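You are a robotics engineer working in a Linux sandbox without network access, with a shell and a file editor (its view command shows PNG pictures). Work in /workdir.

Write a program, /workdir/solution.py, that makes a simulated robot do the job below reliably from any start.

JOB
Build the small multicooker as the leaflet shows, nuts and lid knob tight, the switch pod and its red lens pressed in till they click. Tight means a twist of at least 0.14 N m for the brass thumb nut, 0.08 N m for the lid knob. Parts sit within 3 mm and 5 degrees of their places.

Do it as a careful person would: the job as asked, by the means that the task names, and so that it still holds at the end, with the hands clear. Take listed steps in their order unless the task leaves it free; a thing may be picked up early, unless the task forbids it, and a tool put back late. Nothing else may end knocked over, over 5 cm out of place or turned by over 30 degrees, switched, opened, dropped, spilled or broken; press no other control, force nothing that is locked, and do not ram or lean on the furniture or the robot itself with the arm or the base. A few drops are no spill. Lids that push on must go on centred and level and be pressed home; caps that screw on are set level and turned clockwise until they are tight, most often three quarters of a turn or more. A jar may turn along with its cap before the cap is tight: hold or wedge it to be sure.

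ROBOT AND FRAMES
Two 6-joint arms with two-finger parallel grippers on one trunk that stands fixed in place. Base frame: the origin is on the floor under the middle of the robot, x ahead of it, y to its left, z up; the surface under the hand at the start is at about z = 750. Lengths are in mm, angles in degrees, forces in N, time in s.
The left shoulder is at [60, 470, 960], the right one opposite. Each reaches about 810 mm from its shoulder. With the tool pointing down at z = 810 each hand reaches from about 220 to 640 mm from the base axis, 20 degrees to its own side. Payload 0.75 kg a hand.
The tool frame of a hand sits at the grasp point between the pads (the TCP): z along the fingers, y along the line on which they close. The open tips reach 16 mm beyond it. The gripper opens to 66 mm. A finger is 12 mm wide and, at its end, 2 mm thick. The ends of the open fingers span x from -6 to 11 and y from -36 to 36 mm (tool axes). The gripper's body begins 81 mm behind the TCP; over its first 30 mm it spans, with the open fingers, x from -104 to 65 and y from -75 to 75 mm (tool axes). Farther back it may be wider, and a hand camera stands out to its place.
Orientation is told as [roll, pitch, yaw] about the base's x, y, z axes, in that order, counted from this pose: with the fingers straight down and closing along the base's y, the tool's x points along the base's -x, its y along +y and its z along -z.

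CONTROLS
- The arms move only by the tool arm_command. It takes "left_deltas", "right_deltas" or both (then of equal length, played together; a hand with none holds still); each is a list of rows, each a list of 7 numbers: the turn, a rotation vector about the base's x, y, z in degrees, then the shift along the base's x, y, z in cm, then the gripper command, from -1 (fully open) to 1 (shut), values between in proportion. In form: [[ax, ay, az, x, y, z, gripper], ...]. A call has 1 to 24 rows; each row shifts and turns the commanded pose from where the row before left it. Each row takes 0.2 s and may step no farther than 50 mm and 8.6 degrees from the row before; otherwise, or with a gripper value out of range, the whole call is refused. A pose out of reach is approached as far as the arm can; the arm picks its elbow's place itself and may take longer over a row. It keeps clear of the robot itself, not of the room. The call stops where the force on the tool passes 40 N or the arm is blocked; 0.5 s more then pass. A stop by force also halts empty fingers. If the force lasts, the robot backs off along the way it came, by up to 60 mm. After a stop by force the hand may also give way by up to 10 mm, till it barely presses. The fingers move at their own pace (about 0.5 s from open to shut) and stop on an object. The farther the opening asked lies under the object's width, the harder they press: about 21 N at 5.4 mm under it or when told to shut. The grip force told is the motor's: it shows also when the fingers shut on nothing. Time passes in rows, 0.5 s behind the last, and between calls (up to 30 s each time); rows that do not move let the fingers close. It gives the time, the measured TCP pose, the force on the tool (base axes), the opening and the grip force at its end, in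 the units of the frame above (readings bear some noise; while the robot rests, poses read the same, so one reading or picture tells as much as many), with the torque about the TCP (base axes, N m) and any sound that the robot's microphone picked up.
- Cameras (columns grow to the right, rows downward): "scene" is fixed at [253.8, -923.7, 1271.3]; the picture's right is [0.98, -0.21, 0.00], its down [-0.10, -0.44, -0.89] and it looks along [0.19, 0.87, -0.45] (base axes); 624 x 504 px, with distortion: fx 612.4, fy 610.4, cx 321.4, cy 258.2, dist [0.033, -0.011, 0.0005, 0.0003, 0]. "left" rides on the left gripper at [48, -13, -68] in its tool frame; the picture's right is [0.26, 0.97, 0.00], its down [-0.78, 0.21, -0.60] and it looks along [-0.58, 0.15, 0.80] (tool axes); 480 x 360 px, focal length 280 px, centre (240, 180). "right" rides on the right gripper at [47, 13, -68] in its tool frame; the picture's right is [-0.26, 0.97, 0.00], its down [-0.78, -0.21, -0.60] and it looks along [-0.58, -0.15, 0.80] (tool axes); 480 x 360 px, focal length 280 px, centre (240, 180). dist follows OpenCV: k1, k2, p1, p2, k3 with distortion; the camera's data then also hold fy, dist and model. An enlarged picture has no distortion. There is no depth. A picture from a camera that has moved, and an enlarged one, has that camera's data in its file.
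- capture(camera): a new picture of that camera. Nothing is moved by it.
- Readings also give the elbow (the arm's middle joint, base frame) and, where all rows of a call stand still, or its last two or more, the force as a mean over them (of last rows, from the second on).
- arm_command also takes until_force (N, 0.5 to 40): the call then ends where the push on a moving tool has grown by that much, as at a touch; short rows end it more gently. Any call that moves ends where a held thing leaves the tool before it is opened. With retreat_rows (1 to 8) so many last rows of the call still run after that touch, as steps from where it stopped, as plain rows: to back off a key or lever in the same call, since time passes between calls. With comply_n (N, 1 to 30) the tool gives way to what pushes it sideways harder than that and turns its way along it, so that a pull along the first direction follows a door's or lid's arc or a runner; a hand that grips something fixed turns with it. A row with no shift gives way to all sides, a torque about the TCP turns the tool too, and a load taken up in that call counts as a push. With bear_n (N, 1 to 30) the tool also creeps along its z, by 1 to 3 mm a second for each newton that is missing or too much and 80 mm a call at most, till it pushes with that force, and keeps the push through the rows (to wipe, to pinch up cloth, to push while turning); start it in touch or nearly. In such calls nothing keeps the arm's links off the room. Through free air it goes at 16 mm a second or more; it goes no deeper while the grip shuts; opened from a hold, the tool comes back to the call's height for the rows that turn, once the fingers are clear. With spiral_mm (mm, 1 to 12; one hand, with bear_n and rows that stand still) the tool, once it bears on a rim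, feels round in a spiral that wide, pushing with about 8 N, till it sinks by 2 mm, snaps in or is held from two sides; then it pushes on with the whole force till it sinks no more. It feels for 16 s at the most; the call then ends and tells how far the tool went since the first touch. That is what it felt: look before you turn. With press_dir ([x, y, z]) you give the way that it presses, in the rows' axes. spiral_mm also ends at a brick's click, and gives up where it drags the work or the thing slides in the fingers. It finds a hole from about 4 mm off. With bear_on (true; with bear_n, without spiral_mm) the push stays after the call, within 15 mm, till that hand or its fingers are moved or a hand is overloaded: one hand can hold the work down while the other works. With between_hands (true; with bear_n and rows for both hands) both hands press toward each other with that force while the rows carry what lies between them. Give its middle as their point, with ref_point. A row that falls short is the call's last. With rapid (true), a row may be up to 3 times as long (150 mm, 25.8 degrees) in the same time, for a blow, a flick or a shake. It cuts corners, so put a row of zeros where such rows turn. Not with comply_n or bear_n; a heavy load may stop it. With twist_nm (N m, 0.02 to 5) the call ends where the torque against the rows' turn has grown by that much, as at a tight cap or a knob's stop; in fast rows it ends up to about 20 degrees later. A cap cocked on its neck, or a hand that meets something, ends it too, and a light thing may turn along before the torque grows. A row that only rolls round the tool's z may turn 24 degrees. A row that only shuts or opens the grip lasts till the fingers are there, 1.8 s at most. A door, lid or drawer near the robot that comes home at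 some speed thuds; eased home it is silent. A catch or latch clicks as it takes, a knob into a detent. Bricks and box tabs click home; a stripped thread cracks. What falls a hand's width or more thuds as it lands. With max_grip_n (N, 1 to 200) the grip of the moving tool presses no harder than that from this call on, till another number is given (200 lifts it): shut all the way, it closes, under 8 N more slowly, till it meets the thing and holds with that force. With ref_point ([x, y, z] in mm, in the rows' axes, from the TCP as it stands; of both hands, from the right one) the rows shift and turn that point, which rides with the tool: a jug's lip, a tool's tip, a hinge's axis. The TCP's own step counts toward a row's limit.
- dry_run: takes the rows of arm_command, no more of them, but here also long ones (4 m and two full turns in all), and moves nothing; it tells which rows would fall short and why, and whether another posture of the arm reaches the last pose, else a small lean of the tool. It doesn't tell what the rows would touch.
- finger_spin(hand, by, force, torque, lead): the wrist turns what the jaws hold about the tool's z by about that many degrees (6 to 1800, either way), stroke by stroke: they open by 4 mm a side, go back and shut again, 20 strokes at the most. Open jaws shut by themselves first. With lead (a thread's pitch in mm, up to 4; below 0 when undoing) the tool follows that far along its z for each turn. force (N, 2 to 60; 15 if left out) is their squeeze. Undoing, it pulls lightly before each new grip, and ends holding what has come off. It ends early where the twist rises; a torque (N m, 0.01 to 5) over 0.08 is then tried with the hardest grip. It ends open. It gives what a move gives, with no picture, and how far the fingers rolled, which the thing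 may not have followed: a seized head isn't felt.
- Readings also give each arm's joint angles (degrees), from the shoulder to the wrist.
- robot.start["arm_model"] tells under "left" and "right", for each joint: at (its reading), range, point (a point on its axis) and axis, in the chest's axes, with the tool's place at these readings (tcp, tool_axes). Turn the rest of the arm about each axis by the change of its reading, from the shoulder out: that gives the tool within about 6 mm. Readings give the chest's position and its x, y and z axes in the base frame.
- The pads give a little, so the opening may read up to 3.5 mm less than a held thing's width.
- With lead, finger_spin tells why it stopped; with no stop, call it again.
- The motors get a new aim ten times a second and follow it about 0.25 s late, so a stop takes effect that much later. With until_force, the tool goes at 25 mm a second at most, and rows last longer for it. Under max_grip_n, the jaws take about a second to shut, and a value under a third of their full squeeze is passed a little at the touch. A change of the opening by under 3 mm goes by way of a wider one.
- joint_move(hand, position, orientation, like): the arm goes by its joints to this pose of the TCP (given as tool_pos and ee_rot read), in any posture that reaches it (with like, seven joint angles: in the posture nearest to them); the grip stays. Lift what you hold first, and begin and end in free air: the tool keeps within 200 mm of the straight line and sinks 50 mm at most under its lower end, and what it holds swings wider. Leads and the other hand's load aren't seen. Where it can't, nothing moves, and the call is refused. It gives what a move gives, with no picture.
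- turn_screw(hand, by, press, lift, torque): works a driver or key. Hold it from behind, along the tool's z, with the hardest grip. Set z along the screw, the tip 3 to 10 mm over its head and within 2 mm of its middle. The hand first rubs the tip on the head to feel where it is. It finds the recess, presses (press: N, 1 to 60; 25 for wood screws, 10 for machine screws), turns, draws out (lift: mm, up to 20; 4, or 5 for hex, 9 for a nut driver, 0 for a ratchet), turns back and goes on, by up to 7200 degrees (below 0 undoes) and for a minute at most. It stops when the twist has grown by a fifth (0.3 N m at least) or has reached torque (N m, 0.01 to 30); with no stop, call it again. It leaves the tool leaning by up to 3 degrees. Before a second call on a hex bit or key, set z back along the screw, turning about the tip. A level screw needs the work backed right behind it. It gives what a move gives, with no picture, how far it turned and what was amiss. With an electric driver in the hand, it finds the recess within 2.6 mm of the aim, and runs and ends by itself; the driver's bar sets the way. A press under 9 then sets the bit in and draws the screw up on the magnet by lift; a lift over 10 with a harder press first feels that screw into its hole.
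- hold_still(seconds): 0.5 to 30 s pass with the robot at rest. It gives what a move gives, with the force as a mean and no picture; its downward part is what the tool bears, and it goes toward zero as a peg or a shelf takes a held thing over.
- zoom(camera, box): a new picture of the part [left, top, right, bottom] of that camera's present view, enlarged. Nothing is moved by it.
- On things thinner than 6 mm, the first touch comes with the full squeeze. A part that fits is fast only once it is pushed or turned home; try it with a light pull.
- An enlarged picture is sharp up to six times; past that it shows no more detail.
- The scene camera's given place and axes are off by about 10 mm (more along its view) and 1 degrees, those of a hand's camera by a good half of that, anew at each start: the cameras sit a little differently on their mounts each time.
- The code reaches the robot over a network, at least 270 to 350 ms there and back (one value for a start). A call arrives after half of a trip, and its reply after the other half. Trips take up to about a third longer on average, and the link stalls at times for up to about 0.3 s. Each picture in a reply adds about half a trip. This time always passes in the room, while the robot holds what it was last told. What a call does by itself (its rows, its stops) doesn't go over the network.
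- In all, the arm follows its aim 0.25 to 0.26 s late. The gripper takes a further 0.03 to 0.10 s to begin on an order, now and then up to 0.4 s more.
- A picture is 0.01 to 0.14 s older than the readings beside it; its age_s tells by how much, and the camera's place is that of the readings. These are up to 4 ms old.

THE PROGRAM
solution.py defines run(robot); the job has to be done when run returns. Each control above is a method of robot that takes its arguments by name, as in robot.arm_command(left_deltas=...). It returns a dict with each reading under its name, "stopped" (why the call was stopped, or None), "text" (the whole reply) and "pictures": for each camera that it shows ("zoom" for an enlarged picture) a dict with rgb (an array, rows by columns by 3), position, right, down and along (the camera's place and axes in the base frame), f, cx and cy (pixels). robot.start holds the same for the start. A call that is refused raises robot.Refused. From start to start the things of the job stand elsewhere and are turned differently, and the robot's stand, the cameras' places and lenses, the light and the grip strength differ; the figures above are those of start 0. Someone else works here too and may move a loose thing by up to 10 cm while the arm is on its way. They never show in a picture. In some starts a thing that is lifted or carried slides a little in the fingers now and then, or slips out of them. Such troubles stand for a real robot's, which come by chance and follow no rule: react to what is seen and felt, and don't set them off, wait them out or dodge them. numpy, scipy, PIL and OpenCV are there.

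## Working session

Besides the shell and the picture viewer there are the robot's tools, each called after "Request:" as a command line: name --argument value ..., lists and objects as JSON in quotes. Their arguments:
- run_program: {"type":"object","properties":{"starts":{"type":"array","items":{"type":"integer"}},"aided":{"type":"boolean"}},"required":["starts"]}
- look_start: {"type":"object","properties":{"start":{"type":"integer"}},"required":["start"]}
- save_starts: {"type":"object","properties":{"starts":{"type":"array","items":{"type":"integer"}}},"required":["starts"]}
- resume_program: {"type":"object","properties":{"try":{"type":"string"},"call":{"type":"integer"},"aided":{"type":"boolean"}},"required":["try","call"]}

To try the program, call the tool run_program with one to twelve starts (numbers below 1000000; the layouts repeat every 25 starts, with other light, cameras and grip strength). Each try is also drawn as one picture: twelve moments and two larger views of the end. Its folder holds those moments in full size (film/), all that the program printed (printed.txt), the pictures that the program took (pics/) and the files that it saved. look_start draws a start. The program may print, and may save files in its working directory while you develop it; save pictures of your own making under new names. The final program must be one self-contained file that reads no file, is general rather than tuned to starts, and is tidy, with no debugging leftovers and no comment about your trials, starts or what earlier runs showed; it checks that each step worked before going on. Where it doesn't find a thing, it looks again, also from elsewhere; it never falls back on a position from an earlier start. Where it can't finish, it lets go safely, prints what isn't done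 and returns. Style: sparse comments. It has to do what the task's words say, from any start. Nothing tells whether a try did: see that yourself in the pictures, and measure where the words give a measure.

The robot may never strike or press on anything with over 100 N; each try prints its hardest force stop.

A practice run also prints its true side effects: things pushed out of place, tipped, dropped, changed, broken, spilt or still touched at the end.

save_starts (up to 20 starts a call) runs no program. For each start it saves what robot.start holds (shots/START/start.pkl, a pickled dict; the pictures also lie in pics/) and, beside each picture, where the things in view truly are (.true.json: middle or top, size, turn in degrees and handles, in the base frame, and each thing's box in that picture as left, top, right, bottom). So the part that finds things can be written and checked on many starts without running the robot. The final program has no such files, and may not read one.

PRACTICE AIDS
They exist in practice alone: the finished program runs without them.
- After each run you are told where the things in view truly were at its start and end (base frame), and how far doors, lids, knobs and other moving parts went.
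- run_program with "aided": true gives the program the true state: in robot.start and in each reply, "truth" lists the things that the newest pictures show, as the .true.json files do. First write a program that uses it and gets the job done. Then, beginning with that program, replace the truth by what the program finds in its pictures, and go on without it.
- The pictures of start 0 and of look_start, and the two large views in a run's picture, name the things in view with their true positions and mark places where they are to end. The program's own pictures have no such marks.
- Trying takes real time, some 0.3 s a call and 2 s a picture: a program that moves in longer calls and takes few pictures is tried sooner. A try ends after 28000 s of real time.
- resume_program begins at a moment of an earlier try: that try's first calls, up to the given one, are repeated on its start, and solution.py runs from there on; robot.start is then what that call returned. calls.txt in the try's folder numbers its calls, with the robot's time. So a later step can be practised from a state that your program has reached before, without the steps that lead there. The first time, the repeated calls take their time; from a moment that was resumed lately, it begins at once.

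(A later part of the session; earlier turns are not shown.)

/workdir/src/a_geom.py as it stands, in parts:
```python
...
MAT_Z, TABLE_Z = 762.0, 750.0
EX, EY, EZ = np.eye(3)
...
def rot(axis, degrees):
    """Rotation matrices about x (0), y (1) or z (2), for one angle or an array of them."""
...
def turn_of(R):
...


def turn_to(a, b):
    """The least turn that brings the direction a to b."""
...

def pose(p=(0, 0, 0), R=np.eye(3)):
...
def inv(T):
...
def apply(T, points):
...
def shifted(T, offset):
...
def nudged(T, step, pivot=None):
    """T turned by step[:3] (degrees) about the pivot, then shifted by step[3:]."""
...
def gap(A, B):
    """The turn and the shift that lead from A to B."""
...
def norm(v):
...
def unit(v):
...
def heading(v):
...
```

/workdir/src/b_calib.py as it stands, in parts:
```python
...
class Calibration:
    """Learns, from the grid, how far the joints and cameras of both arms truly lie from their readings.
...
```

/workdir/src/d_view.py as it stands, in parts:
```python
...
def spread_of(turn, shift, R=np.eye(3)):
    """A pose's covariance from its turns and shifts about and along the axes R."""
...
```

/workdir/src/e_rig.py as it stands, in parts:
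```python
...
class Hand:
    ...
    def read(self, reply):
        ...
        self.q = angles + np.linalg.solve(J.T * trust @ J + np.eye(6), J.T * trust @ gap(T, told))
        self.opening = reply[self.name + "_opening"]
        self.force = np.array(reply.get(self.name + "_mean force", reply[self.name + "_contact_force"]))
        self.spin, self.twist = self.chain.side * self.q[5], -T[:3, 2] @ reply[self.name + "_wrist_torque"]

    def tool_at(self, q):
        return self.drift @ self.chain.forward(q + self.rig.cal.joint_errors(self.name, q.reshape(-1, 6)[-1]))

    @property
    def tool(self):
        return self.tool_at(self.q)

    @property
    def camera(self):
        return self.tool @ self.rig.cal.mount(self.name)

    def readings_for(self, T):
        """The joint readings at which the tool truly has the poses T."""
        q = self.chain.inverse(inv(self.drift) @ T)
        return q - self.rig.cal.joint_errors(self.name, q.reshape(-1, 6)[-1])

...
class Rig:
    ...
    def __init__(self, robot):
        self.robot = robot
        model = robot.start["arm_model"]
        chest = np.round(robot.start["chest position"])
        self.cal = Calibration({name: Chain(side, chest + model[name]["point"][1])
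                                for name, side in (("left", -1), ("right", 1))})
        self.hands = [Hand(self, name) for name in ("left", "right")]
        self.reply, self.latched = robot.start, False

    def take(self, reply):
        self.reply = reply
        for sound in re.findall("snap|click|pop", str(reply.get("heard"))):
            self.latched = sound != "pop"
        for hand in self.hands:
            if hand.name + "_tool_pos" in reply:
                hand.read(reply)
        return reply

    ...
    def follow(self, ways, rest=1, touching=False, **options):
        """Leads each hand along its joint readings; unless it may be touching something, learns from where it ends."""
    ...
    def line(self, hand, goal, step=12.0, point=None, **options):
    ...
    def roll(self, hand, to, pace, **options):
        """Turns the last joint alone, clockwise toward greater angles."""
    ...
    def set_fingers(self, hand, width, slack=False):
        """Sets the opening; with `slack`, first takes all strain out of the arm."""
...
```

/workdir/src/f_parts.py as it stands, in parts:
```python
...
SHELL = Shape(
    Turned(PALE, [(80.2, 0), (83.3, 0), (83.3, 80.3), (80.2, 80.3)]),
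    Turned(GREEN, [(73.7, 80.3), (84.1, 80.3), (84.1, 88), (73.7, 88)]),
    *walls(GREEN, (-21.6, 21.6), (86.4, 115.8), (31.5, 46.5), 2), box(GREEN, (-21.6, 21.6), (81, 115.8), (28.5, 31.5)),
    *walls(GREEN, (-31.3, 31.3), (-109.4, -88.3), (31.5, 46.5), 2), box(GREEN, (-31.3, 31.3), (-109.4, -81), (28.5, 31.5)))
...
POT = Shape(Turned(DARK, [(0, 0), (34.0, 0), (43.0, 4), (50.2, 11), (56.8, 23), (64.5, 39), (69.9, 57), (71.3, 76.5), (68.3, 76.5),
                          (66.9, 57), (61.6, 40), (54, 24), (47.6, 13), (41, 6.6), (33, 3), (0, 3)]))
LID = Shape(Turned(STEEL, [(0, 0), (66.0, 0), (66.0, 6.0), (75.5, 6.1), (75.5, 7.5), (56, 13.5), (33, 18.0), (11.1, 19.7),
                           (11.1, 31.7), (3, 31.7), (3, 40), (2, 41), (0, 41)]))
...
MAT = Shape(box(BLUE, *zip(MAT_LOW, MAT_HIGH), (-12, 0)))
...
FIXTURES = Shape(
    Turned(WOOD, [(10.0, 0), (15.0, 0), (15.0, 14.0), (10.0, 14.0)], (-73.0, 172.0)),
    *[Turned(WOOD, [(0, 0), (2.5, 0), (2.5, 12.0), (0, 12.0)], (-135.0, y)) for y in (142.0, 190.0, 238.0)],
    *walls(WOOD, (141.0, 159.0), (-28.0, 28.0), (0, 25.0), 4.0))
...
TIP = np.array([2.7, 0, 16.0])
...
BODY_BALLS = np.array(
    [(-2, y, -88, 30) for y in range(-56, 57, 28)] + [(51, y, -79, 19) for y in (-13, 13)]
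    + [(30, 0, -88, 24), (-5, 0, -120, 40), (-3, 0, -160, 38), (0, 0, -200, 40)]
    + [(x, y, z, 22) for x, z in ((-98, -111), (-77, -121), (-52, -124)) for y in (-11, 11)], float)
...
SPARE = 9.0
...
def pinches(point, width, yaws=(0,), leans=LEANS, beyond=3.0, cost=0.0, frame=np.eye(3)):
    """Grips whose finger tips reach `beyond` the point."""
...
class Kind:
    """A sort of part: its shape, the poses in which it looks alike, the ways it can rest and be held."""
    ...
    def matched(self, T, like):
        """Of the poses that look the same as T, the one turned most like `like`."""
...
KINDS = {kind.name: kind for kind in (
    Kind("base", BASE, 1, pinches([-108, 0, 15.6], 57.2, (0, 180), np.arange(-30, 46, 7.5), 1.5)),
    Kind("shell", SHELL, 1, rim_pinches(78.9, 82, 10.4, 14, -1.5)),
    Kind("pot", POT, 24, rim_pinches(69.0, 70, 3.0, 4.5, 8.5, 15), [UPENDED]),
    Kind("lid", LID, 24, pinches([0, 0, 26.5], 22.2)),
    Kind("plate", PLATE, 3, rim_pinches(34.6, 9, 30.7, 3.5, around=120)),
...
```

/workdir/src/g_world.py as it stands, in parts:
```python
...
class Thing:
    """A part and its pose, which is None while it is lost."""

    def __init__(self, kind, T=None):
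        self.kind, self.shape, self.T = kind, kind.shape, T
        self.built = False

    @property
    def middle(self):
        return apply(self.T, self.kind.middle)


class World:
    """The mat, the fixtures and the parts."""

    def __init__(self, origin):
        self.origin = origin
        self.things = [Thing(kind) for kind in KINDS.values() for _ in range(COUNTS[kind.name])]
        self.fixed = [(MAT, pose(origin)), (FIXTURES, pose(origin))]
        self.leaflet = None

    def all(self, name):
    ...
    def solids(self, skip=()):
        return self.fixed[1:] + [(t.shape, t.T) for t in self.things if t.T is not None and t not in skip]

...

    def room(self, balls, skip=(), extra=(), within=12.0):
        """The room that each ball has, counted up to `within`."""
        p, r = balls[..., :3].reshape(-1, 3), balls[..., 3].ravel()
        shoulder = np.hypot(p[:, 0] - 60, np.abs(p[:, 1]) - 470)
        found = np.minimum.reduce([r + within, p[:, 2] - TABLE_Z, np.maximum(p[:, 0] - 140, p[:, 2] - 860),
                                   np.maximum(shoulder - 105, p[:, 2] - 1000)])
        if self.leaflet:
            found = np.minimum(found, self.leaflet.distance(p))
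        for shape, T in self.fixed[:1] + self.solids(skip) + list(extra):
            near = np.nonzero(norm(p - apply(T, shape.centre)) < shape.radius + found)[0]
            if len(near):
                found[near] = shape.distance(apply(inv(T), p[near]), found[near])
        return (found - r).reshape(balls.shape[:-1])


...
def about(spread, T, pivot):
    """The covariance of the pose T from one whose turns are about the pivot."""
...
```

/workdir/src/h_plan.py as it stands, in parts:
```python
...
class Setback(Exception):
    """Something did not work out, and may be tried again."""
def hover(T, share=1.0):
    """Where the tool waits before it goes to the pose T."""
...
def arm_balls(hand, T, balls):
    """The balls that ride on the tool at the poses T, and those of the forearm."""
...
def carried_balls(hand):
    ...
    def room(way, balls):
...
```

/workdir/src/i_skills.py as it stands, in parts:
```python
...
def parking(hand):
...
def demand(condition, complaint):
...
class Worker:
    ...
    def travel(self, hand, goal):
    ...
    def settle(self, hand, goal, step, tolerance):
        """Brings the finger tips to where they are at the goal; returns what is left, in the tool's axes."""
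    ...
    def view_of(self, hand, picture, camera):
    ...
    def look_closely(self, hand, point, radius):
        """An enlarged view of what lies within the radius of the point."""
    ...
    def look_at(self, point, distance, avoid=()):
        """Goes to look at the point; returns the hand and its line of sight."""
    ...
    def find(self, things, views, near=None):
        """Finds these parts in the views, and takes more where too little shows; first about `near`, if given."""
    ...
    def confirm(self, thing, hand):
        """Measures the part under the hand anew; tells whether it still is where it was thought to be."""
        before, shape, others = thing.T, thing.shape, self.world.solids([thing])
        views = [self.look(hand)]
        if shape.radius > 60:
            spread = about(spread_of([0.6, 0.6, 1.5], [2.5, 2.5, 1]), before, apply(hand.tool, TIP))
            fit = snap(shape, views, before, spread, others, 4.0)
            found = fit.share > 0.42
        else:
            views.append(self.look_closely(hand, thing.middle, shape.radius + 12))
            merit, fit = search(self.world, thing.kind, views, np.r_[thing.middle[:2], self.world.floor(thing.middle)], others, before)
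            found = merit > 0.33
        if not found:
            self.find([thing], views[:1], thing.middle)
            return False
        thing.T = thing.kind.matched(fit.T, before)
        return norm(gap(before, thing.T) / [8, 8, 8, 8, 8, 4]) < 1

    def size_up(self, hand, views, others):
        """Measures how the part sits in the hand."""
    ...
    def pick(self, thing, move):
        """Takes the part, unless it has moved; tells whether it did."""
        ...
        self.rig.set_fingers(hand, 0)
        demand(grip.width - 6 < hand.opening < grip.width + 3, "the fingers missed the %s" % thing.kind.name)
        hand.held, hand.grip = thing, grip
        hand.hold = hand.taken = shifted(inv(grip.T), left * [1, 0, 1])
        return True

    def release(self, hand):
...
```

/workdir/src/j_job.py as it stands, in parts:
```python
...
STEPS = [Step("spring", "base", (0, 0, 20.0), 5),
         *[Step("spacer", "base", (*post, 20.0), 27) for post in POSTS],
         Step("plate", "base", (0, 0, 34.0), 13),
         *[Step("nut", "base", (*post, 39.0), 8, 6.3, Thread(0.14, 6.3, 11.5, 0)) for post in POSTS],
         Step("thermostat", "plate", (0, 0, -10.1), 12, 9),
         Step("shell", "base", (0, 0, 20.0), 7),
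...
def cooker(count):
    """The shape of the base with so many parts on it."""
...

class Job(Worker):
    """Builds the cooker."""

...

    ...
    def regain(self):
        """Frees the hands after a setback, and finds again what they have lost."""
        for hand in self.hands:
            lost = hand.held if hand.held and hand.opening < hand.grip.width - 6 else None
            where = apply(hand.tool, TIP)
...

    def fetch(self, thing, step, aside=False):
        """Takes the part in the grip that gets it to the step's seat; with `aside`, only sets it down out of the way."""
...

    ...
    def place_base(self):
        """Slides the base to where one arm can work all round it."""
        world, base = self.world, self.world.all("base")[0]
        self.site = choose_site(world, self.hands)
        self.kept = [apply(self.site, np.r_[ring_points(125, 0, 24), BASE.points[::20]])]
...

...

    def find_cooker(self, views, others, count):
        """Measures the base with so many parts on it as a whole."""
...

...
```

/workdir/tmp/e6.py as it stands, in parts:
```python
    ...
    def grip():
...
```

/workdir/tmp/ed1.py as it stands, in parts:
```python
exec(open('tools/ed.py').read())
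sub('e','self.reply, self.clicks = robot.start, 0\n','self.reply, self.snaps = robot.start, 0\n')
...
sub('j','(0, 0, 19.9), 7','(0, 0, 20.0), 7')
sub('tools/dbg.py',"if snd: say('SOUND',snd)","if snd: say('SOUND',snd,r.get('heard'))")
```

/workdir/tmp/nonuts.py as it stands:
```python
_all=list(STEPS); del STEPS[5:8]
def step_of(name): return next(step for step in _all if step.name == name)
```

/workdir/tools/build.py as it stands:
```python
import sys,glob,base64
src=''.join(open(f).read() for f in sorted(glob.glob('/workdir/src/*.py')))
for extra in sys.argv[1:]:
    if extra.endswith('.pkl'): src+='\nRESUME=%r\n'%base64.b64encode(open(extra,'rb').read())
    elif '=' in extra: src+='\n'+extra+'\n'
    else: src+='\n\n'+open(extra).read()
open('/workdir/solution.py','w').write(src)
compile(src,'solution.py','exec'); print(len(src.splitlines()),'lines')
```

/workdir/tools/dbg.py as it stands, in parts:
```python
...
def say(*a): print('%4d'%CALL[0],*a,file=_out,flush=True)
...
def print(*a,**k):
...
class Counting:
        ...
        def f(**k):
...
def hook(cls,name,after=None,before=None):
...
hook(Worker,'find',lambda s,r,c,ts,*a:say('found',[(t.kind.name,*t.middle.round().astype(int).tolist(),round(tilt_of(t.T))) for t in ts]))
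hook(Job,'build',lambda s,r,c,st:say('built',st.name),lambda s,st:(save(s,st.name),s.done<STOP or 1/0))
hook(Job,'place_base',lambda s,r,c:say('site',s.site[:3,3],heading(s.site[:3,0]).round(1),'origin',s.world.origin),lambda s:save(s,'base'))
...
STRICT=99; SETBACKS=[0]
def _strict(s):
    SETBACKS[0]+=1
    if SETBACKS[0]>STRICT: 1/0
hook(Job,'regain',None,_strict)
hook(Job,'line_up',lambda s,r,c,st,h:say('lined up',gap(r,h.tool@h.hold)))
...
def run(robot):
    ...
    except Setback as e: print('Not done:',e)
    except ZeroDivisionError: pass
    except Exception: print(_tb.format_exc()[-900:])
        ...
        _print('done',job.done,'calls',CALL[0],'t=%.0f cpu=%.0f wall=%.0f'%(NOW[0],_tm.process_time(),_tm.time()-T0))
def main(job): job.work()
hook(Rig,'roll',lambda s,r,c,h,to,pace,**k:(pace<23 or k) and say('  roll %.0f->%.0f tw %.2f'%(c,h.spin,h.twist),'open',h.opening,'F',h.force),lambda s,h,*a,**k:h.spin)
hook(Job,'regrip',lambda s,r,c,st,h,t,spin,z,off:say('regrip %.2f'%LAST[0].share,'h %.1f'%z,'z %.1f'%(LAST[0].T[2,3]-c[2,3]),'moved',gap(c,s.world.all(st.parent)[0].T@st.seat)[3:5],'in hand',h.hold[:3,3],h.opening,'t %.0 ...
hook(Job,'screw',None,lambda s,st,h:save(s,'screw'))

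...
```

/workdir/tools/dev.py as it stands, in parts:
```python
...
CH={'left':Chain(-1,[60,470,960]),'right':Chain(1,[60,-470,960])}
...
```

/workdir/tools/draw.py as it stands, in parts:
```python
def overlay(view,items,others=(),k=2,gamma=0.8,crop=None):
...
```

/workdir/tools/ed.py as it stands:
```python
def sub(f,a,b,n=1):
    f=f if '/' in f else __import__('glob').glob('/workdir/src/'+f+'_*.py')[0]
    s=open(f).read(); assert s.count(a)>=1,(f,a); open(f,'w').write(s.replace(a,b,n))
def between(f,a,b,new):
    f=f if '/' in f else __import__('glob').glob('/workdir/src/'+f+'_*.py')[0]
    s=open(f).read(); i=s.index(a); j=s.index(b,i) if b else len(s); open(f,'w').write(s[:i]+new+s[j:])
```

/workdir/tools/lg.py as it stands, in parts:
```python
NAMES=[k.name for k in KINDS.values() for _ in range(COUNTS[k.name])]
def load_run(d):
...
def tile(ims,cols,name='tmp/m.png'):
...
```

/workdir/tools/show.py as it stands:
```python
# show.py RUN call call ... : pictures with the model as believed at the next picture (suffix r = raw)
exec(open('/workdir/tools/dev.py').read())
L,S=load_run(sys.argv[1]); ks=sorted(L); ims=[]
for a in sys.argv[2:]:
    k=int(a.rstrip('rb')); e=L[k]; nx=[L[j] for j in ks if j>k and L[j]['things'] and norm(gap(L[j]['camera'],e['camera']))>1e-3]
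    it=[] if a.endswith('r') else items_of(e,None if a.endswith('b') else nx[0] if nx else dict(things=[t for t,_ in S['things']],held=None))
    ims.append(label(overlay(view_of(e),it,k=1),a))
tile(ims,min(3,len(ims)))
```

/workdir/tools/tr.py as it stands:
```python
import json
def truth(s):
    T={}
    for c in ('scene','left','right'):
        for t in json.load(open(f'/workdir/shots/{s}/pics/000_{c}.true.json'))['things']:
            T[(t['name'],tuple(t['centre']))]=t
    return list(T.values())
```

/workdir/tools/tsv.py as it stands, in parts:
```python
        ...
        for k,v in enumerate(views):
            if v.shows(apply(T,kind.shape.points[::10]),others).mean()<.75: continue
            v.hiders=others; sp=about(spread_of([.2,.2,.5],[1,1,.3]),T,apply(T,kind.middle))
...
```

```bash
cd /workdir && cp -r src tmp/src_a && python - <<'E'
exec(open('tools/ed.py').read())
sub('f','Kind("lid", LID, 24, pinches([0, 0, 26.5], 22.2))','Kind("lid", LID, 24, pinches([0, 0, 25.0], 22.2) + pinches([0, 0, 26.5], 22.2, cost=1))')
sub('e','''    def readings_for(self, T):''','''    @property
    def gripping(self):
        return self.opening > max(self.grip.width - 6, 0.4 * self.grip.width)

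    def readings_for(self, T):''')
sub('e','self.reply, self.latched = robot.start, False','self.reply, self.sounds = robot.start, []')
between('e','        for sound in re.findall','        for hand in self.hands:\n            if hand.name + "_tool_pos"','''        self.sounds += re.findall("snap|click|pop", str(reply.get("heard")))
''')
sub('e','    def take(self, reply):','''    @property
    def latched(self):
        return bool(self.sounds) and self.sounds[-1] != "pop"

    def take(self, reply):''')
# world
sub('g','''    """A part and its pose, which is None while it is lost."""''','''    """A part and its pose, which is None while it is lost; `last` then tells where it was."""''')
sub('g','        self.built = False\n','        self.built, self.last = False, None\n')
sub('g','''        self.fixed = [(MAT, pose(origin)), (FIXTURES, pose(origin))]
''','''        self.obstacles = [(MAT, pose(origin))]
''')
sub('g','return self.fixed[1:] + [','return [(FIXTURES, pose(self.origin))] + [')
sub('g','def room(self, balls, skip=(), extra=(), within=12.0):','def room(self, balls, skip=(), within=12.0):')
sub('g','self.fixed[:1] + self.solids(skip) + list(extra):','self.obstacles + self.solids(skip):')
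sub('g','''        return apply(self.T, self.kind.middle)
''','''        return apply(self.T, self.kind.middle)

    def lose(self, where):
        self.T, self.last = None, np.r_[where[:2], MAT_Z]
''')
sub('i','''        demand(grip.width - 6 < hand.opening < grip.width + 3, "the fingers missed the %s" % thing.kind.name)
        hand.held, hand.grip = thing, grip
''','''        hand.grip = grip
        demand(hand.gripping and hand.opening < grip.width + 3, "the fingers missed the %s" % thing.kind.name)
        hand.held = thing
''')
sub('i','''            self.find([thing], views[:1], thing.middle)''','''            thing.lose(thing.middle)
            self.find([thing], views[:1], thing.last)''')
between('j','class Job(Worker):','    def fetch(self','''class Screwing:
    """A part that has been set on its thread: the hand that turns it, that hand's first pose and the degrees left."""

    def __init__(self, step, hand):
        self.step, self.hand, self.thing, self.tool = step, hand, hand.held, hand.tool
        self.left, self.caught = 360.0 * step.thread.turns, False


class Job(Worker):
    """Builds the cooker."""

    def __init__(self, robot):
        super().__init__(robot)
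        self.site, self.kept, self.done = None, [], 0
        self.screwing, self.adrift, self.trusted = None, False, False

    @property
    def base(self):
        return self.world.all("base")[0]

    def seat(self, step):
        return self.world.all(step.parent)[0].T @ step.seat

    # ---- getting over setbacks

    def insist(self, action, *arguments):
        """Does something, and tries again after a setback."""
        for left in range(8, -1, -1):
            try:
                return action(*arguments)
            except Exception as setback:
                print("Setback: %s" % setback)
                if not left:
                    raise
                self.regain()

    def regain(self):
        """Takes the hands back from what they were at, and notes what they have lost."""
        for hand in self.hands:
            where = apply(hand.tool, TIP)
            if self.screwing and hand is self.screwing.hand:
                hand.held = None
            elif hand.held and not hand.gripping:
                hand.held.lose(where)
                hand.held = None
            if hand.held is None and hand.width == 0:
                self.rig.set_fingers(hand, hand.opening + SPARE, slack=True)
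            if self.world and self.world.room(arm_balls(hand, hand.tool, carried_balls(hand)), [hand.held], 20.0).min() < 15:
                self.rig.line(hand, shifted(hand.tool, 25 * EZ) if hand.held else hover(hand.tool), 8.0, touching=True)

    def find_again(self):
        """Looks for the cooker if it seems to have moved, and for the parts that are lost."""
        world, base, things = self.world, self.base, self.world.things
        if self.adrift:
            whole = Thing(Kind("cooker", cooker(self.done), 1, []))
            world.things, world.obstacles[1:] = [t for t in things if not t.built] + [whole], [(whole.shape, base.T)]
            try:
                self.find([whole], [], base.T[:3, 3])
            finally:
                world.things, world.obstacles[1:] = things, []
            self.shift_cooker(gap(base.T, whole.T), base.T[:3, 3])
            self.adrift, self.trusted, base.built = False, True, self.done > 0
        for thing in things:
            if thing.T is None:
                self.find([thing], [], thing.last)

    # ---- fetching

''')
sub('j','''        world, base = self.world, self.world.all("base")[0]
''','''        world, base = self.world, self.base
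''')
between('j','    def find_cooker(self',None,'''    # ---- fitting

    def shows(self, fit):
        """Whether enough of the cooker is in sight to go by the fit; if it is, the cooker has to be there."""
        self.adrift = fit.length > 250 and fit.share < 0.28 and not self.trusted
        demand(not self.adrift, "the cooker is not where it was")
        return fit.length > 250 and fit.share > 0.28

    def find_cooker(self, views, others, count):
        """Measures the base with so many parts on it as a whole."""
        T = self.base.T
        others = [(shape, U) for shape, U in others if not any(t.built and t.T is U for t in self.world.things)]
        stayed, moved = (snap(cooker(count), views, T, spread_of([0.2, 0.2, 0.4 * k], [k, k, 0.6]), others, 1.6 * k) for k in (1, 4))
        fit = moved if moved.share > stayed.share + 0.07 else stayed
        if self.shows(fit):
            self.shift_cooker(gap(T, fit.T), T[:3, 3])

    def find_parent(self, step, views, others):
        """Measures the part that has the step's seat, and lets all that is built follow it; returns the seat's pose."""
        parent = self.world.all(step.parent)[0]
        others = [(shape, T) for shape, T in others if shape is not parent.shape]
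        spread = about(spread_of([0.25, 0.25, 0.5], [1.0, 1.0, 0.5]), parent.T, self.seat(step)[:3, 3])
        fit = snap(parent.shape, views, parent.T, spread, others, 2.0)
        if fit.length < 150 or fit.share < 0.3:
            return self.seat(step)
        self.shift_cooker(gap(parent.T, fit.T), parent.T[:3, 3])
        return fit.T @ step.seat

    def shift_cooker(self, change, pivot):
        for thing in self.world.things:
            if thing.built:
                thing.T = nudged(thing.T, change * [0, 0, 1, 1, 1, 0], pivot)

    def line_up(self, step, hand):
        """Brings the held part just over its seat, looking at both; returns the pose that it is to get."""
        thing, radius, planned = hand.held, hand.held.shape.radius + 10, hand.hold
        for look in range(4):
            views = [self.look(hand)] if look == 0 or radius > 50 else []
            if radius <= 50:
                views.append(self.look_closely(hand, apply(hand.tool @ hand.hold, thing.kind.middle) - 5 * EZ, radius))
            self.size_up(hand, views[-1:], self.world.solids([thing]))
            slide = hand.hold @ inv(planned)
            demand(norm(turn_of(slide[:3, :3])) < 6 and norm(apply(slide, TIP) - TIP) < 3.5, "the %s has slid in the fingers" % step.name)
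            T = hand.tool @ hand.hold
            if look == 0:
                self.find_cooker(views, self.world.solids([thing]) + [(thing.shape, T)], self.done)
            seat = thing.kind.matched(self.find_parent(step, views, self.world.solids([thing]) + [(thing.shape, T)]), T)
            if step.thread:
                seat = pose(seat[:3, 3], turn_to(hand.tool[:3, 2], -EZ) @ T[:3, :3])
            over = shifted(seat, (step.entry + 4) * EZ)
            if look and norm(gap(T, over) * [1, 1, 1, 1, 1, 0.5]) < 2.5:
                break
            self.line(hand, over @ inv(hand.hold), 6.0, point=over[:3, 3])
        return seat

    def lower(self, hand, seat, height, step=2.5):
        """Presses the held part toward this height over the seat; returns the height that it gets to."""
        goal = shifted(seat, height * EZ)
        self.line(hand, goal @ inv(hand.hold), step, point=goal[:3, 3], touching=True)
        return (hand.tool @ hand.hold)[2, 3] - seat[2, 3]

    def wiggle(self, hand, seat, height, radius):
        """As `lower`, but circling about the seat."""
        sway = 0 if hand.held.kind.round else np.degrees(0.7 * radius / hand.held.shape.radius)
        Ts = [nudged(seat, np.r_[0, 0, sway * np.sin(2.5 * a), radius * np.cos(a), radius * np.sin(a), height])
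              for a in np.linspace(0, 2 * np.pi, 11)] + [shifted(seat, height * EZ)]
        stopped = self.rig.follow({hand: hand.readings_for(np.array(Ts) @ inv(hand.hold))}, touching=True)
        demand(not stopped, stopped)
        return (hand.tool @ hand.hold)[2, 3] - seat[2, 3]

    def insert(self, step, hand):
        """Lowers the held part onto its seat; one that clicks is pressed harder and harder till it does."""
        rig, seat = self.rig, self.line_up(step, hand)
        rig.sounds = []
        for height in [step.entry - 4.5] * int(step.entry - step.free > 7) + [step.free - 2]:
            reached = self.lower(hand, seat, height, 2.5 if height > step.entry - 15 else 5.0)
            limit = max(height + 3.3, step.entry - 10)
            for radius in (1.2, 2.4):
                if reached > limit and not rig.latched:
                    reached = self.wiggle(hand, seat, height, radius)
            demand(reached < limit + 0.5 or rig.latched, "the %s does not go in" % step.name)
        for depth in range(2, 21, 3):
            if step.click and (not rig.latched or ("pop" in rig.sounds and depth < 15)):
                self.lower(hand, seat, -depth)
        demand(rig.latched or not step.click, "the %s does not click" % step.name)

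    # ---- screwing

    def roll_range(self, hand, tool):
        """The angles between which the wrist is free to roll with the tool at this pose."""
        angles, spin = np.arange(-160, 161, 10.0), hand.chain.side * hand.readings_for(tool)[5]
        balls = arm_balls(hand, tool @ pose(R=rot(2, angles - spin)), BODY_BALLS)[:, :len(BODY_BALLS)]
        barred = angles[self.world.room(balls).min(1) < 3]
        return barred[barred < spin].max(initial=-170) + 10, barred[barred > spin].min(initial=170) - 10

    def regrip(self, work, spin, offset):
        """Lets go of the part on its thread, rolls to `spin` and grips it anew.

        The part comes to lie `offset` from the wrist's axis, toward the middle of the pads.
        """
        step, hand, thing = work.step, work.hand, work.thing
        self.rig.set_fingers(hand, hand.grip.opening, slack=True)
        hand.held = None
        self.rig.roll(hand, spin, 23)
        seat = self.seat(step)
        T = thing.T = shifted(seat, max(work.left, 0) / 360 * EZ)
        views = [self.look_closely(hand, thing.middle, thing.shape.radius + 11)]
        fit = snap(thing.shape, views, T, about(spread_of(0.5, [2.5, 2.5, 0.7]), T, T[:3, 3]), (), 4.0)
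        if fit.share > 0.35:
            self.shift_cooker(gap(T, fit.T) * [0, 0, 0, 1, 1, 0], T[:3, 3])
            thing.T = pose(np.r_[fit.T[:2, 3], T[2, 3]])
            work.caught |= work.left < 360 * (step.thread.turns - 1.2)
        elif not work.caught:
            self.screwing = None
            raise Setback("the %s does not show on its thread" % step.name)
        R = turn_to(hand.tool[:3, 2], -EZ) @ hand.tool[:3, :3]
        self.settle(hand, pose(np.r_[thing.T[:2, 3], seat[2, 3] + step.thread.tips] - R @ [offset, 0, TIP[2]], R), 6.0, 1.2)
        self.rig.set_fingers(hand, 0, slack=True)
        demand(hand.gripping, "the fingers missed the %s" % step.name)
        hand.held, hand.hold = thing, inv(hand.tool) @ thing.T
        if step.thread.press:
            self.line(hand, shifted(hand.tool, -step.thread.press * EZ), 4.0, touching=True)

    def screw(self, work):
        """Turns the part down stroke by stroke till the twist rises, then tightens it."""
        hand, thread, rig = work.hand, work.step.thread, self.rig
        (low, high), idle, firm = self.roll_range(hand, work.tool), [0.05], 0
        if hand.held is None:
            self.travel(hand, shifted(work.tool, 30 * EZ))
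            self.find_cooker([self.look(hand)], self.world.solids(), self.done)
            self.regrip(work, low, 1.5)
        while True:
            before = hand.spin
            stopped = rig.roll(hand, high, 23 if work.left - (high - before) > 250 else 12, twist_nm=0.04)
            work.left -= hand.spin - before
            idle += [] if stopped else [hand.twist]
            for _ in range(4 if stopped or work.left < -400 else 0):
                self.regrip(work, min(hand.spin, high - 36), TIP[0])
                twists = []
                while len(twists) < 6 and max(twists, default=0) < 1.5 * thread.twist:
                    rig.roll(hand, hand.spin + 6, 2)
                    twists.append(hand.twist - np.median(idle))
                firm += max(twists) > 1.1 * thread.twist
                if firm > 1:
                    return
                if max(twists) < 0.6 * thread.twist:
                    break
            demand(work.left > -1100, "the %s does not get tight" % work.step.name)
            self.regrip(work, low, 1.5)

    # ---- the whole

    def inspect(self, step, thing, hand):
        """Makes sure that the part lies on its seat, with a look from elsewhere in case of doubt."""
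        views = []
        for look in range(2):
            if look:
                hand, _ = self.look_at(thing.middle, 130 + thing.shape.radius, [unit(thing.middle - hand.camera[:3, 3])])
            views.append(self.look(hand))
            if thing.shape.radius < 50:
                views.append(self.look_closely(hand, thing.middle, thing.shape.radius + 14))
            self.find_cooker(views, self.world.solids([thing]), self.done + 1)
            seat, others = thing.kind.matched(self.seat(step), thing.T), self.world.solids([thing])
            Ts = [shifted(seat, EZ * height) for height in np.arange(0, min(step.entry, 30) + 3, 4.0)]
            fit = max((snap(thing.shape, views, T, about(spread_of(2, [1, 1, 2.5]), T, apply(T, thing.kind.middle)), others, 2.0)
                       for T in Ts), key=lambda f: f.share)
            off = gap(seat, fit.T)
            thing.T = fit.T
            if fit.share > 0.35 and norm(off[3:] * [1, 1, 0.6]) < 2.6 and norm(off[:3]) < 4.5:
                thing.T, thing.built = shifted(self.seat(step), off[3:] * [1, 1, 0]), True
                return
        raise Setback("the %s is not on its seat" % step.name)

    def build(self, step):
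        self.find_again()
        if not self.base.built:
            self.place_base()
        if self.screwing is None:
            loose = [thing for thing in self.world.all(step.name) if not thing.built]
            held = [hand.held for hand in self.hands if hand.held in loose]
            thing = (held or sorted(loose, key=lambda t: norm(t.middle - self.seat(step)[:3, 3])))[0]
            move = self.fetch(thing, step)
            hand = move.hand
            self.travel(hand, shifted(move.goal, (step.entry - step.free + 12) * EZ) @ inv(hand.hold))
            self.insert(step, hand)
            self.screwing = Screwing(step, hand) if step.thread else None
        if self.screwing:
            hand, thing = self.screwing.hand, self.screwing.thing
            self.screw(self.screwing)
        self.release(hand)
        demand(self.rig.latched or not step.click, "the %s has come loose again" % step.name)
        self.inspect(step, thing, hand)
        self.screwing, self.trusted = None, False

    def work(self):
        if self.world is None:
            self.insist(self.survey)
        for step in STEPS[self.done:]:
            self.insist(self.build, step)
            self.done += 1

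    def withdraw(self):
        """Sets down what is still held, and parks both hands."""
        for hand in self.hands:
            if hand.held:
                self.fetch(hand.held, step_of(hand.held.kind.name), True)
        for hand in self.hands if self.world else ():
            self.travel(hand, parking(hand))


def run(robot):
    job = Job(robot)
    try:
        job.work()
        print("The multicooker is built.")
    except Exception as setback:
        print("Not done: %s (%s)" % (", ".join(step.name for step in STEPS[job.done:]), setback))
        job.regain()
    try:
        job.insist(job.withdraw)
    except Exception as setback:
        print("The hands are not parked (%s)" % setback)
''')
s=open('tools/dbg.py').read()
s=s.replace("hook(Job,'regain',None,_strict)","""def _strict2(s):
    e=_sys.exc_info()[1]
    if isinstance(e,Quit): raise e
    if not isinstance(e,Setback): say(_tb.format_exc()[-1200:])
    _strict(s)
hook(Job,'regain',None,_strict2)""")
s=s.replace("if SETBACKS[0]>STRICT: 1/0","if SETBACKS[0]>STRICT: raise Quit()").replace("s.done<STOP or 1/0","s.done<STOP or quit_()").replace("except ZeroDivisionError: pass","except Quit: pass")
s=s.replace("LOG=[];","class Quit(BaseException): pass\ndef quit_(): raise Quit()\nLOG=[];")
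s=s.replace("def main(job): job.work()","def main(job):\n    try: job.work()\n    except Exception as e: print('Not done:',e); job.regain()\n    job.insist(job.withdraw)")
s=s[:s.index("hook(Job,'regrip'")]+"""hook(Job,'regrip',lambda s,r,c,w,spin,off:say('regrip %.2f'%LAST[0].share,'h %.1f'%(w.left/360),'z %.1f'%(LAST[0].T[2,3]-c[2,3]),'moved',gap(c,s.seat(w.step))[3:5],'in hand',w.hand.hold[:3,3],w.hand.opening,'t %.0f'%NOW[0]),lambda s,w,*a:s.seat(w.step))
_snap=snap; SNAPS=[]
def snap(*a,**k):
    SNAPS.append(_snap(*a,**k)); return SNAPS[-1]
"""
open('tools/dbg.py','w').write(s)
E
grep -n "fixed" src/*.py tmp/p.py | head; python tools/build.py tools/dbg.py STRICT=1 runs/030_start0/state_271.pkl tmp/nonuts.py
```

```text
src/f_parts.py:49:# The mat and what is fixed on it, about the place where the base is laid out.
2407 lines
```

Request:
resume_program --try "030_start0" --call 271

```text
start 0: the program ran to its end; ended at 592 s after 17 calls; force stops 0; side effects: rc lid is still touched; picture: runs/032_start0/film.png
truly, at the start (base frame, mm): ceramic spacer middle [336.0, 174.0, 769.0], turned -58.0 degrees; ceramic spacer middle [300.0, 142.0, 769.0], turned -96.0 degrees; ceramic spacer middle [590.0, 161.0, 769.0], turned 115.0 degrees; coil spring middle [495.0, 175.0, 770.0], turned 6.0 degrees; heating plate middle [348.0, 380.0, 769.0], turned -90.0 degrees; round thermostat middle [387.0, 153.0, 774.0], turned 61.0 degrees; cooker shell middle [535.0, 332.0, 806.0], turned -90.0 degrees; small black pot middle [557.0, -160.0, 800.0], turned -166.0 degrees; steel lid middle [337.0, -390.0, 782.0], turned -115.0 degrees; drip cup middle [594.0, -439.0, 768.0], turned -92.0 degrees; paddle holder middle [613.0, -385.0,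 785.0], turned -19.0 degrees; rice paddle middle [593.0, 29.0, 829.0], turned -90.0 degrees; brass thumb nut middle [430.0, -95.0, 771.0], turned 12.0 degrees; brass thumb nut middle [288.0, 22.0, 771.0], turned -64.0 degrees; brass thumb nut middle [406.0, -258.0, 771.0], turned 176.0 degrees; switch pod middle [596.0, -304.0, 785.0], turned -12.0 degrees
truly, at the end (base frame, mm): cooker shell middle [407.0, 89.0, 826.0], turned -78.0 degrees; small black pot middle [405.0, 87.0, 848.0], turned -113.0 degrees; steel lid middle [406.0, 85.0, 904.0], turned -4.0 degrees; drip cup middle [594.0, -439.0, 768.0], turned -92.0 degrees; paddle holder middle [613.0, -385.0, 785.0], turned -19.0 degrees; rice paddle middle [593.0, 29.0, 829.0], turned -90.0 degrees; brass thumb nut middle [430.0, -95.0, 771.0], turned 12.0 degrees; brass thumb nut middle [406.0, -258.0, 771.0], turned 176.0 degrees; switch pod middle [298.0, 67.0, 797.0], turned -80.0 degrees; pilot lens middle [301.0, 67.0, 825.0], turned -74.0 degrees; lid knob middle [290.0, -157.0, 774.0], turned 53.0 degrees; cooker base middle [387.0, 83.0, 785.0], turned -79.0 degrees; cooker kit board middle [450.0, 30.0, 769.0], turned -90.0 degrees; multicooker leaflet middle [818.0, -22.0, 883.0], turned -78.0 degrees
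Setback: the lid has slid in the fingers
Setback: the lid does not go in
done 10 calls 288 t=592 cpu=6 wall=83
```

```bash
cd /workdir && cat runs/032_start0/trace.txt
```

```text
 271 ===== lid t=0 cpu=2 wall=0
 271 PICK lid right [ 341. -390.  784.] tilt 30 -> seat tilt 30
 273 travel right [ 328. -367.  855.] err [-0.1  0.3 -0.6 -2.  -3.4 -3. ]
 274 confirm lid True [ 0.3  0.1 -0.  -0.3 -0.1 -0.3] tilt 0 drift [-0.  -0.   0.   0.2  0.1  0.1]
 275   settle [-0.6  1.3 -1.8] 1
 276   settle [0.6 0.5 0.6] 1
 277 picked True open 21.0 of 22.2
 279 travel right [409.  83. 937.] err [-0.4  0.5 -0.   0.1 -0.9 -3.5]
 280   size_up 0.61 len 760 [ 0.2  0.  -0.1  3.4 -0.4  5. ] open 21.2
 280 ## Setback: the lid has slid in the fingers
 281   touch [ 0.   0.2 -0.1  0.4  0.6  2. ] F [-2.1 -2.  -3.9]
 281 ===== lid t=576 cpu=4 wall=36
 282 travel right [409.  83. 943.] err [-0.5  0.4 -0.1  0.9 -1.2 -1. ]
 283   size_up 0.62 len 760 [ 0.2 -0.  -0.1  3.4 -0.5  5. ] open 21.2
 283   cooker 0.00/0.00 len 0 [0. 0. 0. 0. 0. 0.] [0. 0. 0. 0. 0. 0.]
 283   parent 0.00 len 0 [0. 0. 0. 0. 0. 0.]
 285   size_up 0.60 len 757 [ 0.2 -0.  -0.1  3.3 -0.5  5.2] open 21.2
 285   parent 0.00 len 0 [0. 0. 0. 0. 0. 0.]
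 285 lined up [-0.3  0.3 -0.   1.  -0.9 10.2]
 286   touch [ 0.4 -0.4 -0.   1.2  0.4  6.4] F [3.6 6.4 0.3]
 287   wiggle 1.2 -2.0 [ 0.6 -0.4  0.3  1.   1.2  3.2] [3.4 5.5 0.6]
 288   wiggle 2.4 -2.0 [ 0.6 -0.2  0.2  0.1  0.7  2.1] [6.4 7.8 1. ]
 288 ## Setback: the lid does not go in
 288 ===== end t=592 cpu=6 wall=83
```

```bash
cd /workdir && cat > tmp/h.py <<'E'
exec(open('/workdir/tools/dev.py').read())
L,S=load_run('032_start0'); print(S['origin'])
for n,(T,b) in zip(NAMES,S['things']): print(n,apply(T,KINDS[n].middle).round(1),b)
J=pickle.load(open('runs/032_start0/joints.pkl','rb')); print(J[-1]['q'])
cal=Calibration(CH); cal.x=S['x']; print(cal.x[15:30]); h=S['hands'][1]; print(h[1])
T=h[1]@cal.tool('right',J[-1]['q'])@h[5]; print(apply(T,KINDS['lid'].middle))
S=pickle.load(open('runs/030_start0/state_271.pkl','rb')); print([apply(T,KINDS[n].middle).round(1) for n,(T,b) in zip(NAMES,S['things']) if n in('pot','shell')])
E
python tmp/h.py; python tools/show.py 032_start0 280 285 285r
```

```text
[449.68  29.43 762.  ]
base [411.1  89.  786.2] True
shell [412.2  87.7 826.6] True
pot [411.1  86.1 849.1] True
lid [ 341.2 -390.7  783.7] False
plate [410.3  89.1 803. ] True
paddle [597.8  29.3 831. ] False
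holder [ 617.2 -385.8  785.1] False
pod [305.6  68.  796.6] True
cup [ 598.1 -439.2  767.8] False
knob [ 294.4 -157.6  774.3] False
thermostat [411.2  89.1 797.4] True
nut [407.7 279.4 771. ] False
nut [434.3 -95.5 770.9] False
nut [ 410.3 -258.6  770.9] False
lens [305.4  67.8 824.1] True
spring [412.6  88.3 789.7] True
spacer [389.8  26.6 788.8] True
spacer [476.3 101.7 788.8] True
spacer [366.6 138.4 788.7] True
[58.43 44.75 51.62 -1.78 53.81 -3.28]
[-0.49  0.21 -0.51  1.14 -0.63  5.07 -0.02  0.07  0.19  0.1   0.11 -0.22  6.06  2.26 -3.09]
[[1. 0. 0. 0.]
 [0. 1. 0. 0.]
 [0. 0. 1. 0.]
 [0. 0. 0. 1.]]
[411.02  86.55 903.48]
[array([412.2,  87.7, 826.6]), array([411.1,  86.1, 849.1])]
```

View /workdir/tmp/m.png

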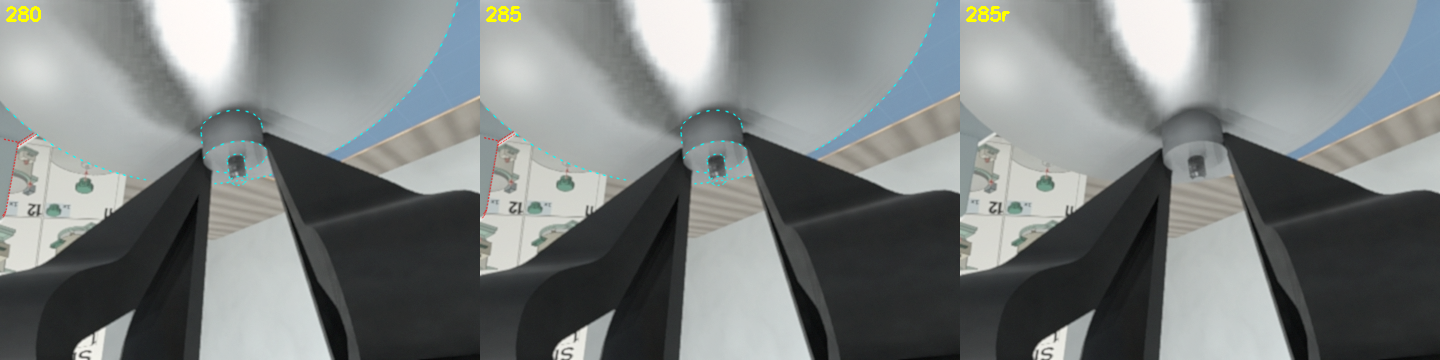

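```bash
cd /workdir && cat > tmp/h.py <<'E'
exec(open('/workdir/tools/dev.py').read())
L,S=load_run('030_start0'); e=L[271]; v=view_of(e); TS=[t for t,_ in S['things']]
i,j=NAMES.index('shell'),NAMES.index('pot'); oth=[(KINDS[n].shape,T) for n,T in zip(NAMES,TS)]
Ts,Tp=TS[i],TS[j]
for it in range(2):
    fp=snap(POT,[v],Tp,spread_of(.2,[3,3,.5]),[o for k,o in enumerate(oth) if k!=j],4.); Tp=fp.T; oth[j]=(POT,Tp)
    fs=snap(SHELL,[v],Ts,spread_of([.2,.2,2],[3,3,.5]),[o for k,o in enumerate(oth) if k!=i],4.); Ts=fs.T; oth[i]=(SHELL,Ts)
    print(fp.share,Tp[:3,3],fs.share,Ts[:3,3],heading(Ts[:3,0]),v.camera[:3,3])
tile([overlay(v,[(SHELL,Ts),(POT,Tp)],k=3)],1)
E
python tmp/h.py
```

```text
0.8604880689476077 [411.2   89.64 809.99] 0.6388095340700509 [410.86  89.39 782.11] 11.127252757488796 [ 374.66  144.01 1050.37]
0.8746065067073013 [411.24  89.6  809.68] 0.6805681018454918 [410.74  89.79 782.21] 11.158484673998533 [ 374.66  144.01 1050.37]
```

View /workdir/tmp/m.png

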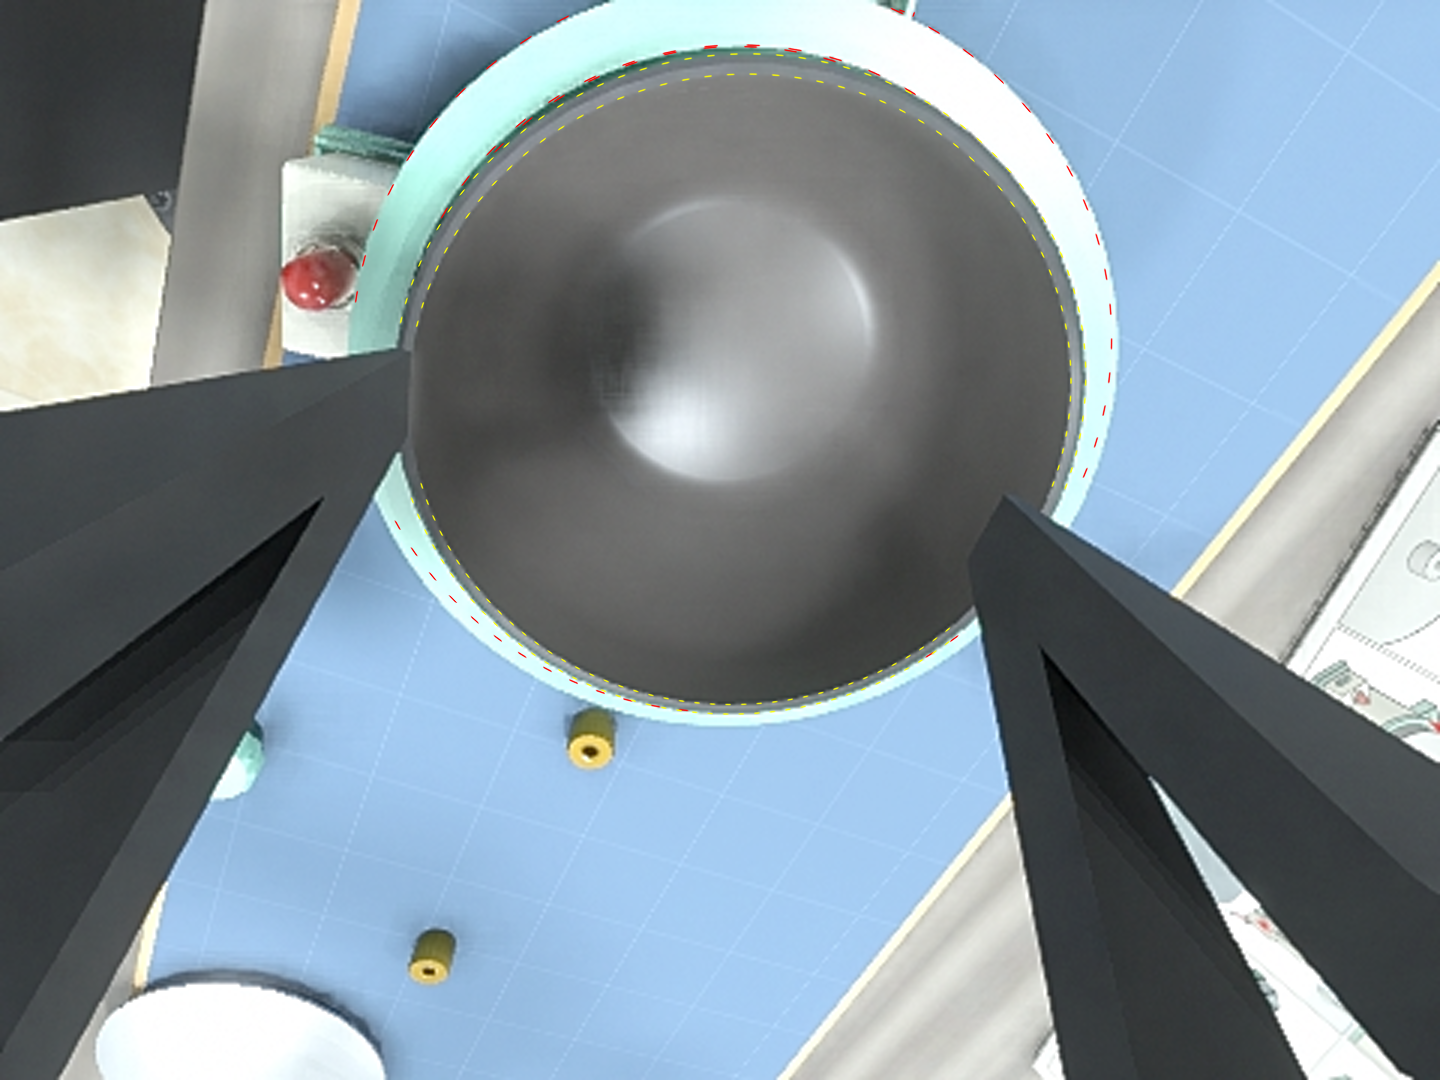

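```bash
cd /workdir && sed -i 's/<.75: continue/<(.75 if name in ("pot","lid") else .55): continue/' tools/tsv.py && python tools/tsv.py shell fix=46.5,28.5,31.5 && cp tmp/m.png tmp/m1.png && python tools/tn.py shell '02[6-9]_start0' '030_start0' '01[56]_start*' wide fix=31.5 && python - <<'E'
import cv2,numpy as np
a=cv2.imread('/workdir/tmp/m1.png'); b=cv2.imread('/workdir/tmp/m.png'); cv2.imwrite('/workdir/tmp/m.png',np.vstack([a,b]))
E
```

```text
SHELL_ p80_2=81.34, p83_3=85.02, p80_3=80.17, p73_7=74.67, p84_1=85.27, p21_6=21.65, p86_4=86.59, p115_8=117.46, p31_3=31.44, p109_4=113.50, p88_3=87.58
Shape(
    Turned(PALE, [(81.34, 0), (85.02, 0), (85.02, 80.17), (81.34, 80.17)]),
    Turned(GREEN, [(74.67, 80.17), (85.27, 80.17), (85.27, 88), (74.67, 88)]),
    *walls(GREEN, (-21.65, 21.65), (86.59, 117.46), (31.50, 46.50), 2), box(GREEN, (-21.65, 21.65), (81, 117.46), (28.50, 31.50)),
    *walls(GREEN, (-31.44, 31.44), (-113.50, -87.58), (31.50, 46.50), 2), box(GREEN, (-31.44, 31.44), (-113.50, -81), (28.50, 31.50)))
24 [0.69 0.72 0.6  0.51 0.79 0.85 0.8  0.48 0.72 0.74 0.74 0.56 0.74 0.76 0.48 0.73 0.73 0.7  0.69 0.66 0.7  0.75 0.73 0.59]
SHELL_ p80_2=80.43, p83_3=83.74, p80_3=79.78, p73_7=74.05, p84_1=84.19, p21_6=21.29, p86_4=85.32, p115_8=115.84, p46_5=46.87, p28_5=29.41, p31_3=31.27, p109_4=109.71, p88_3=88.35
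Shape(
    Turned(PALE, [(80.43, 0), (83.74, 0), (83.74, 79.78), (80.43, 79.78)]),
    Turned(GREEN, [(74.05, 79.78), (84.19, 79.78), (84.19, 88), (74.05, 88)]),
    *walls(GREEN, (-21.29, 21.29), (85.32, 115.84), (31.50, 46.87), 2), box(GREEN, (-21.29, 21.29), (81, 115.84), (29.41, 31.50)),
    *walls(GREEN, (-31.27, 31.27), (-109.71, -88.35), (31.50, 46.87), 2), box(GREEN, (-31.27, 31.27), (-109.71, -81), (29.41, 31.50)))
18 [0.79 0.75 0.72 0.83 0.69 0.76 0.76 0.69 0.77 0.96 0.61 0.77 0.99 0.7  0.6  0.66 0.58 0.77]
```

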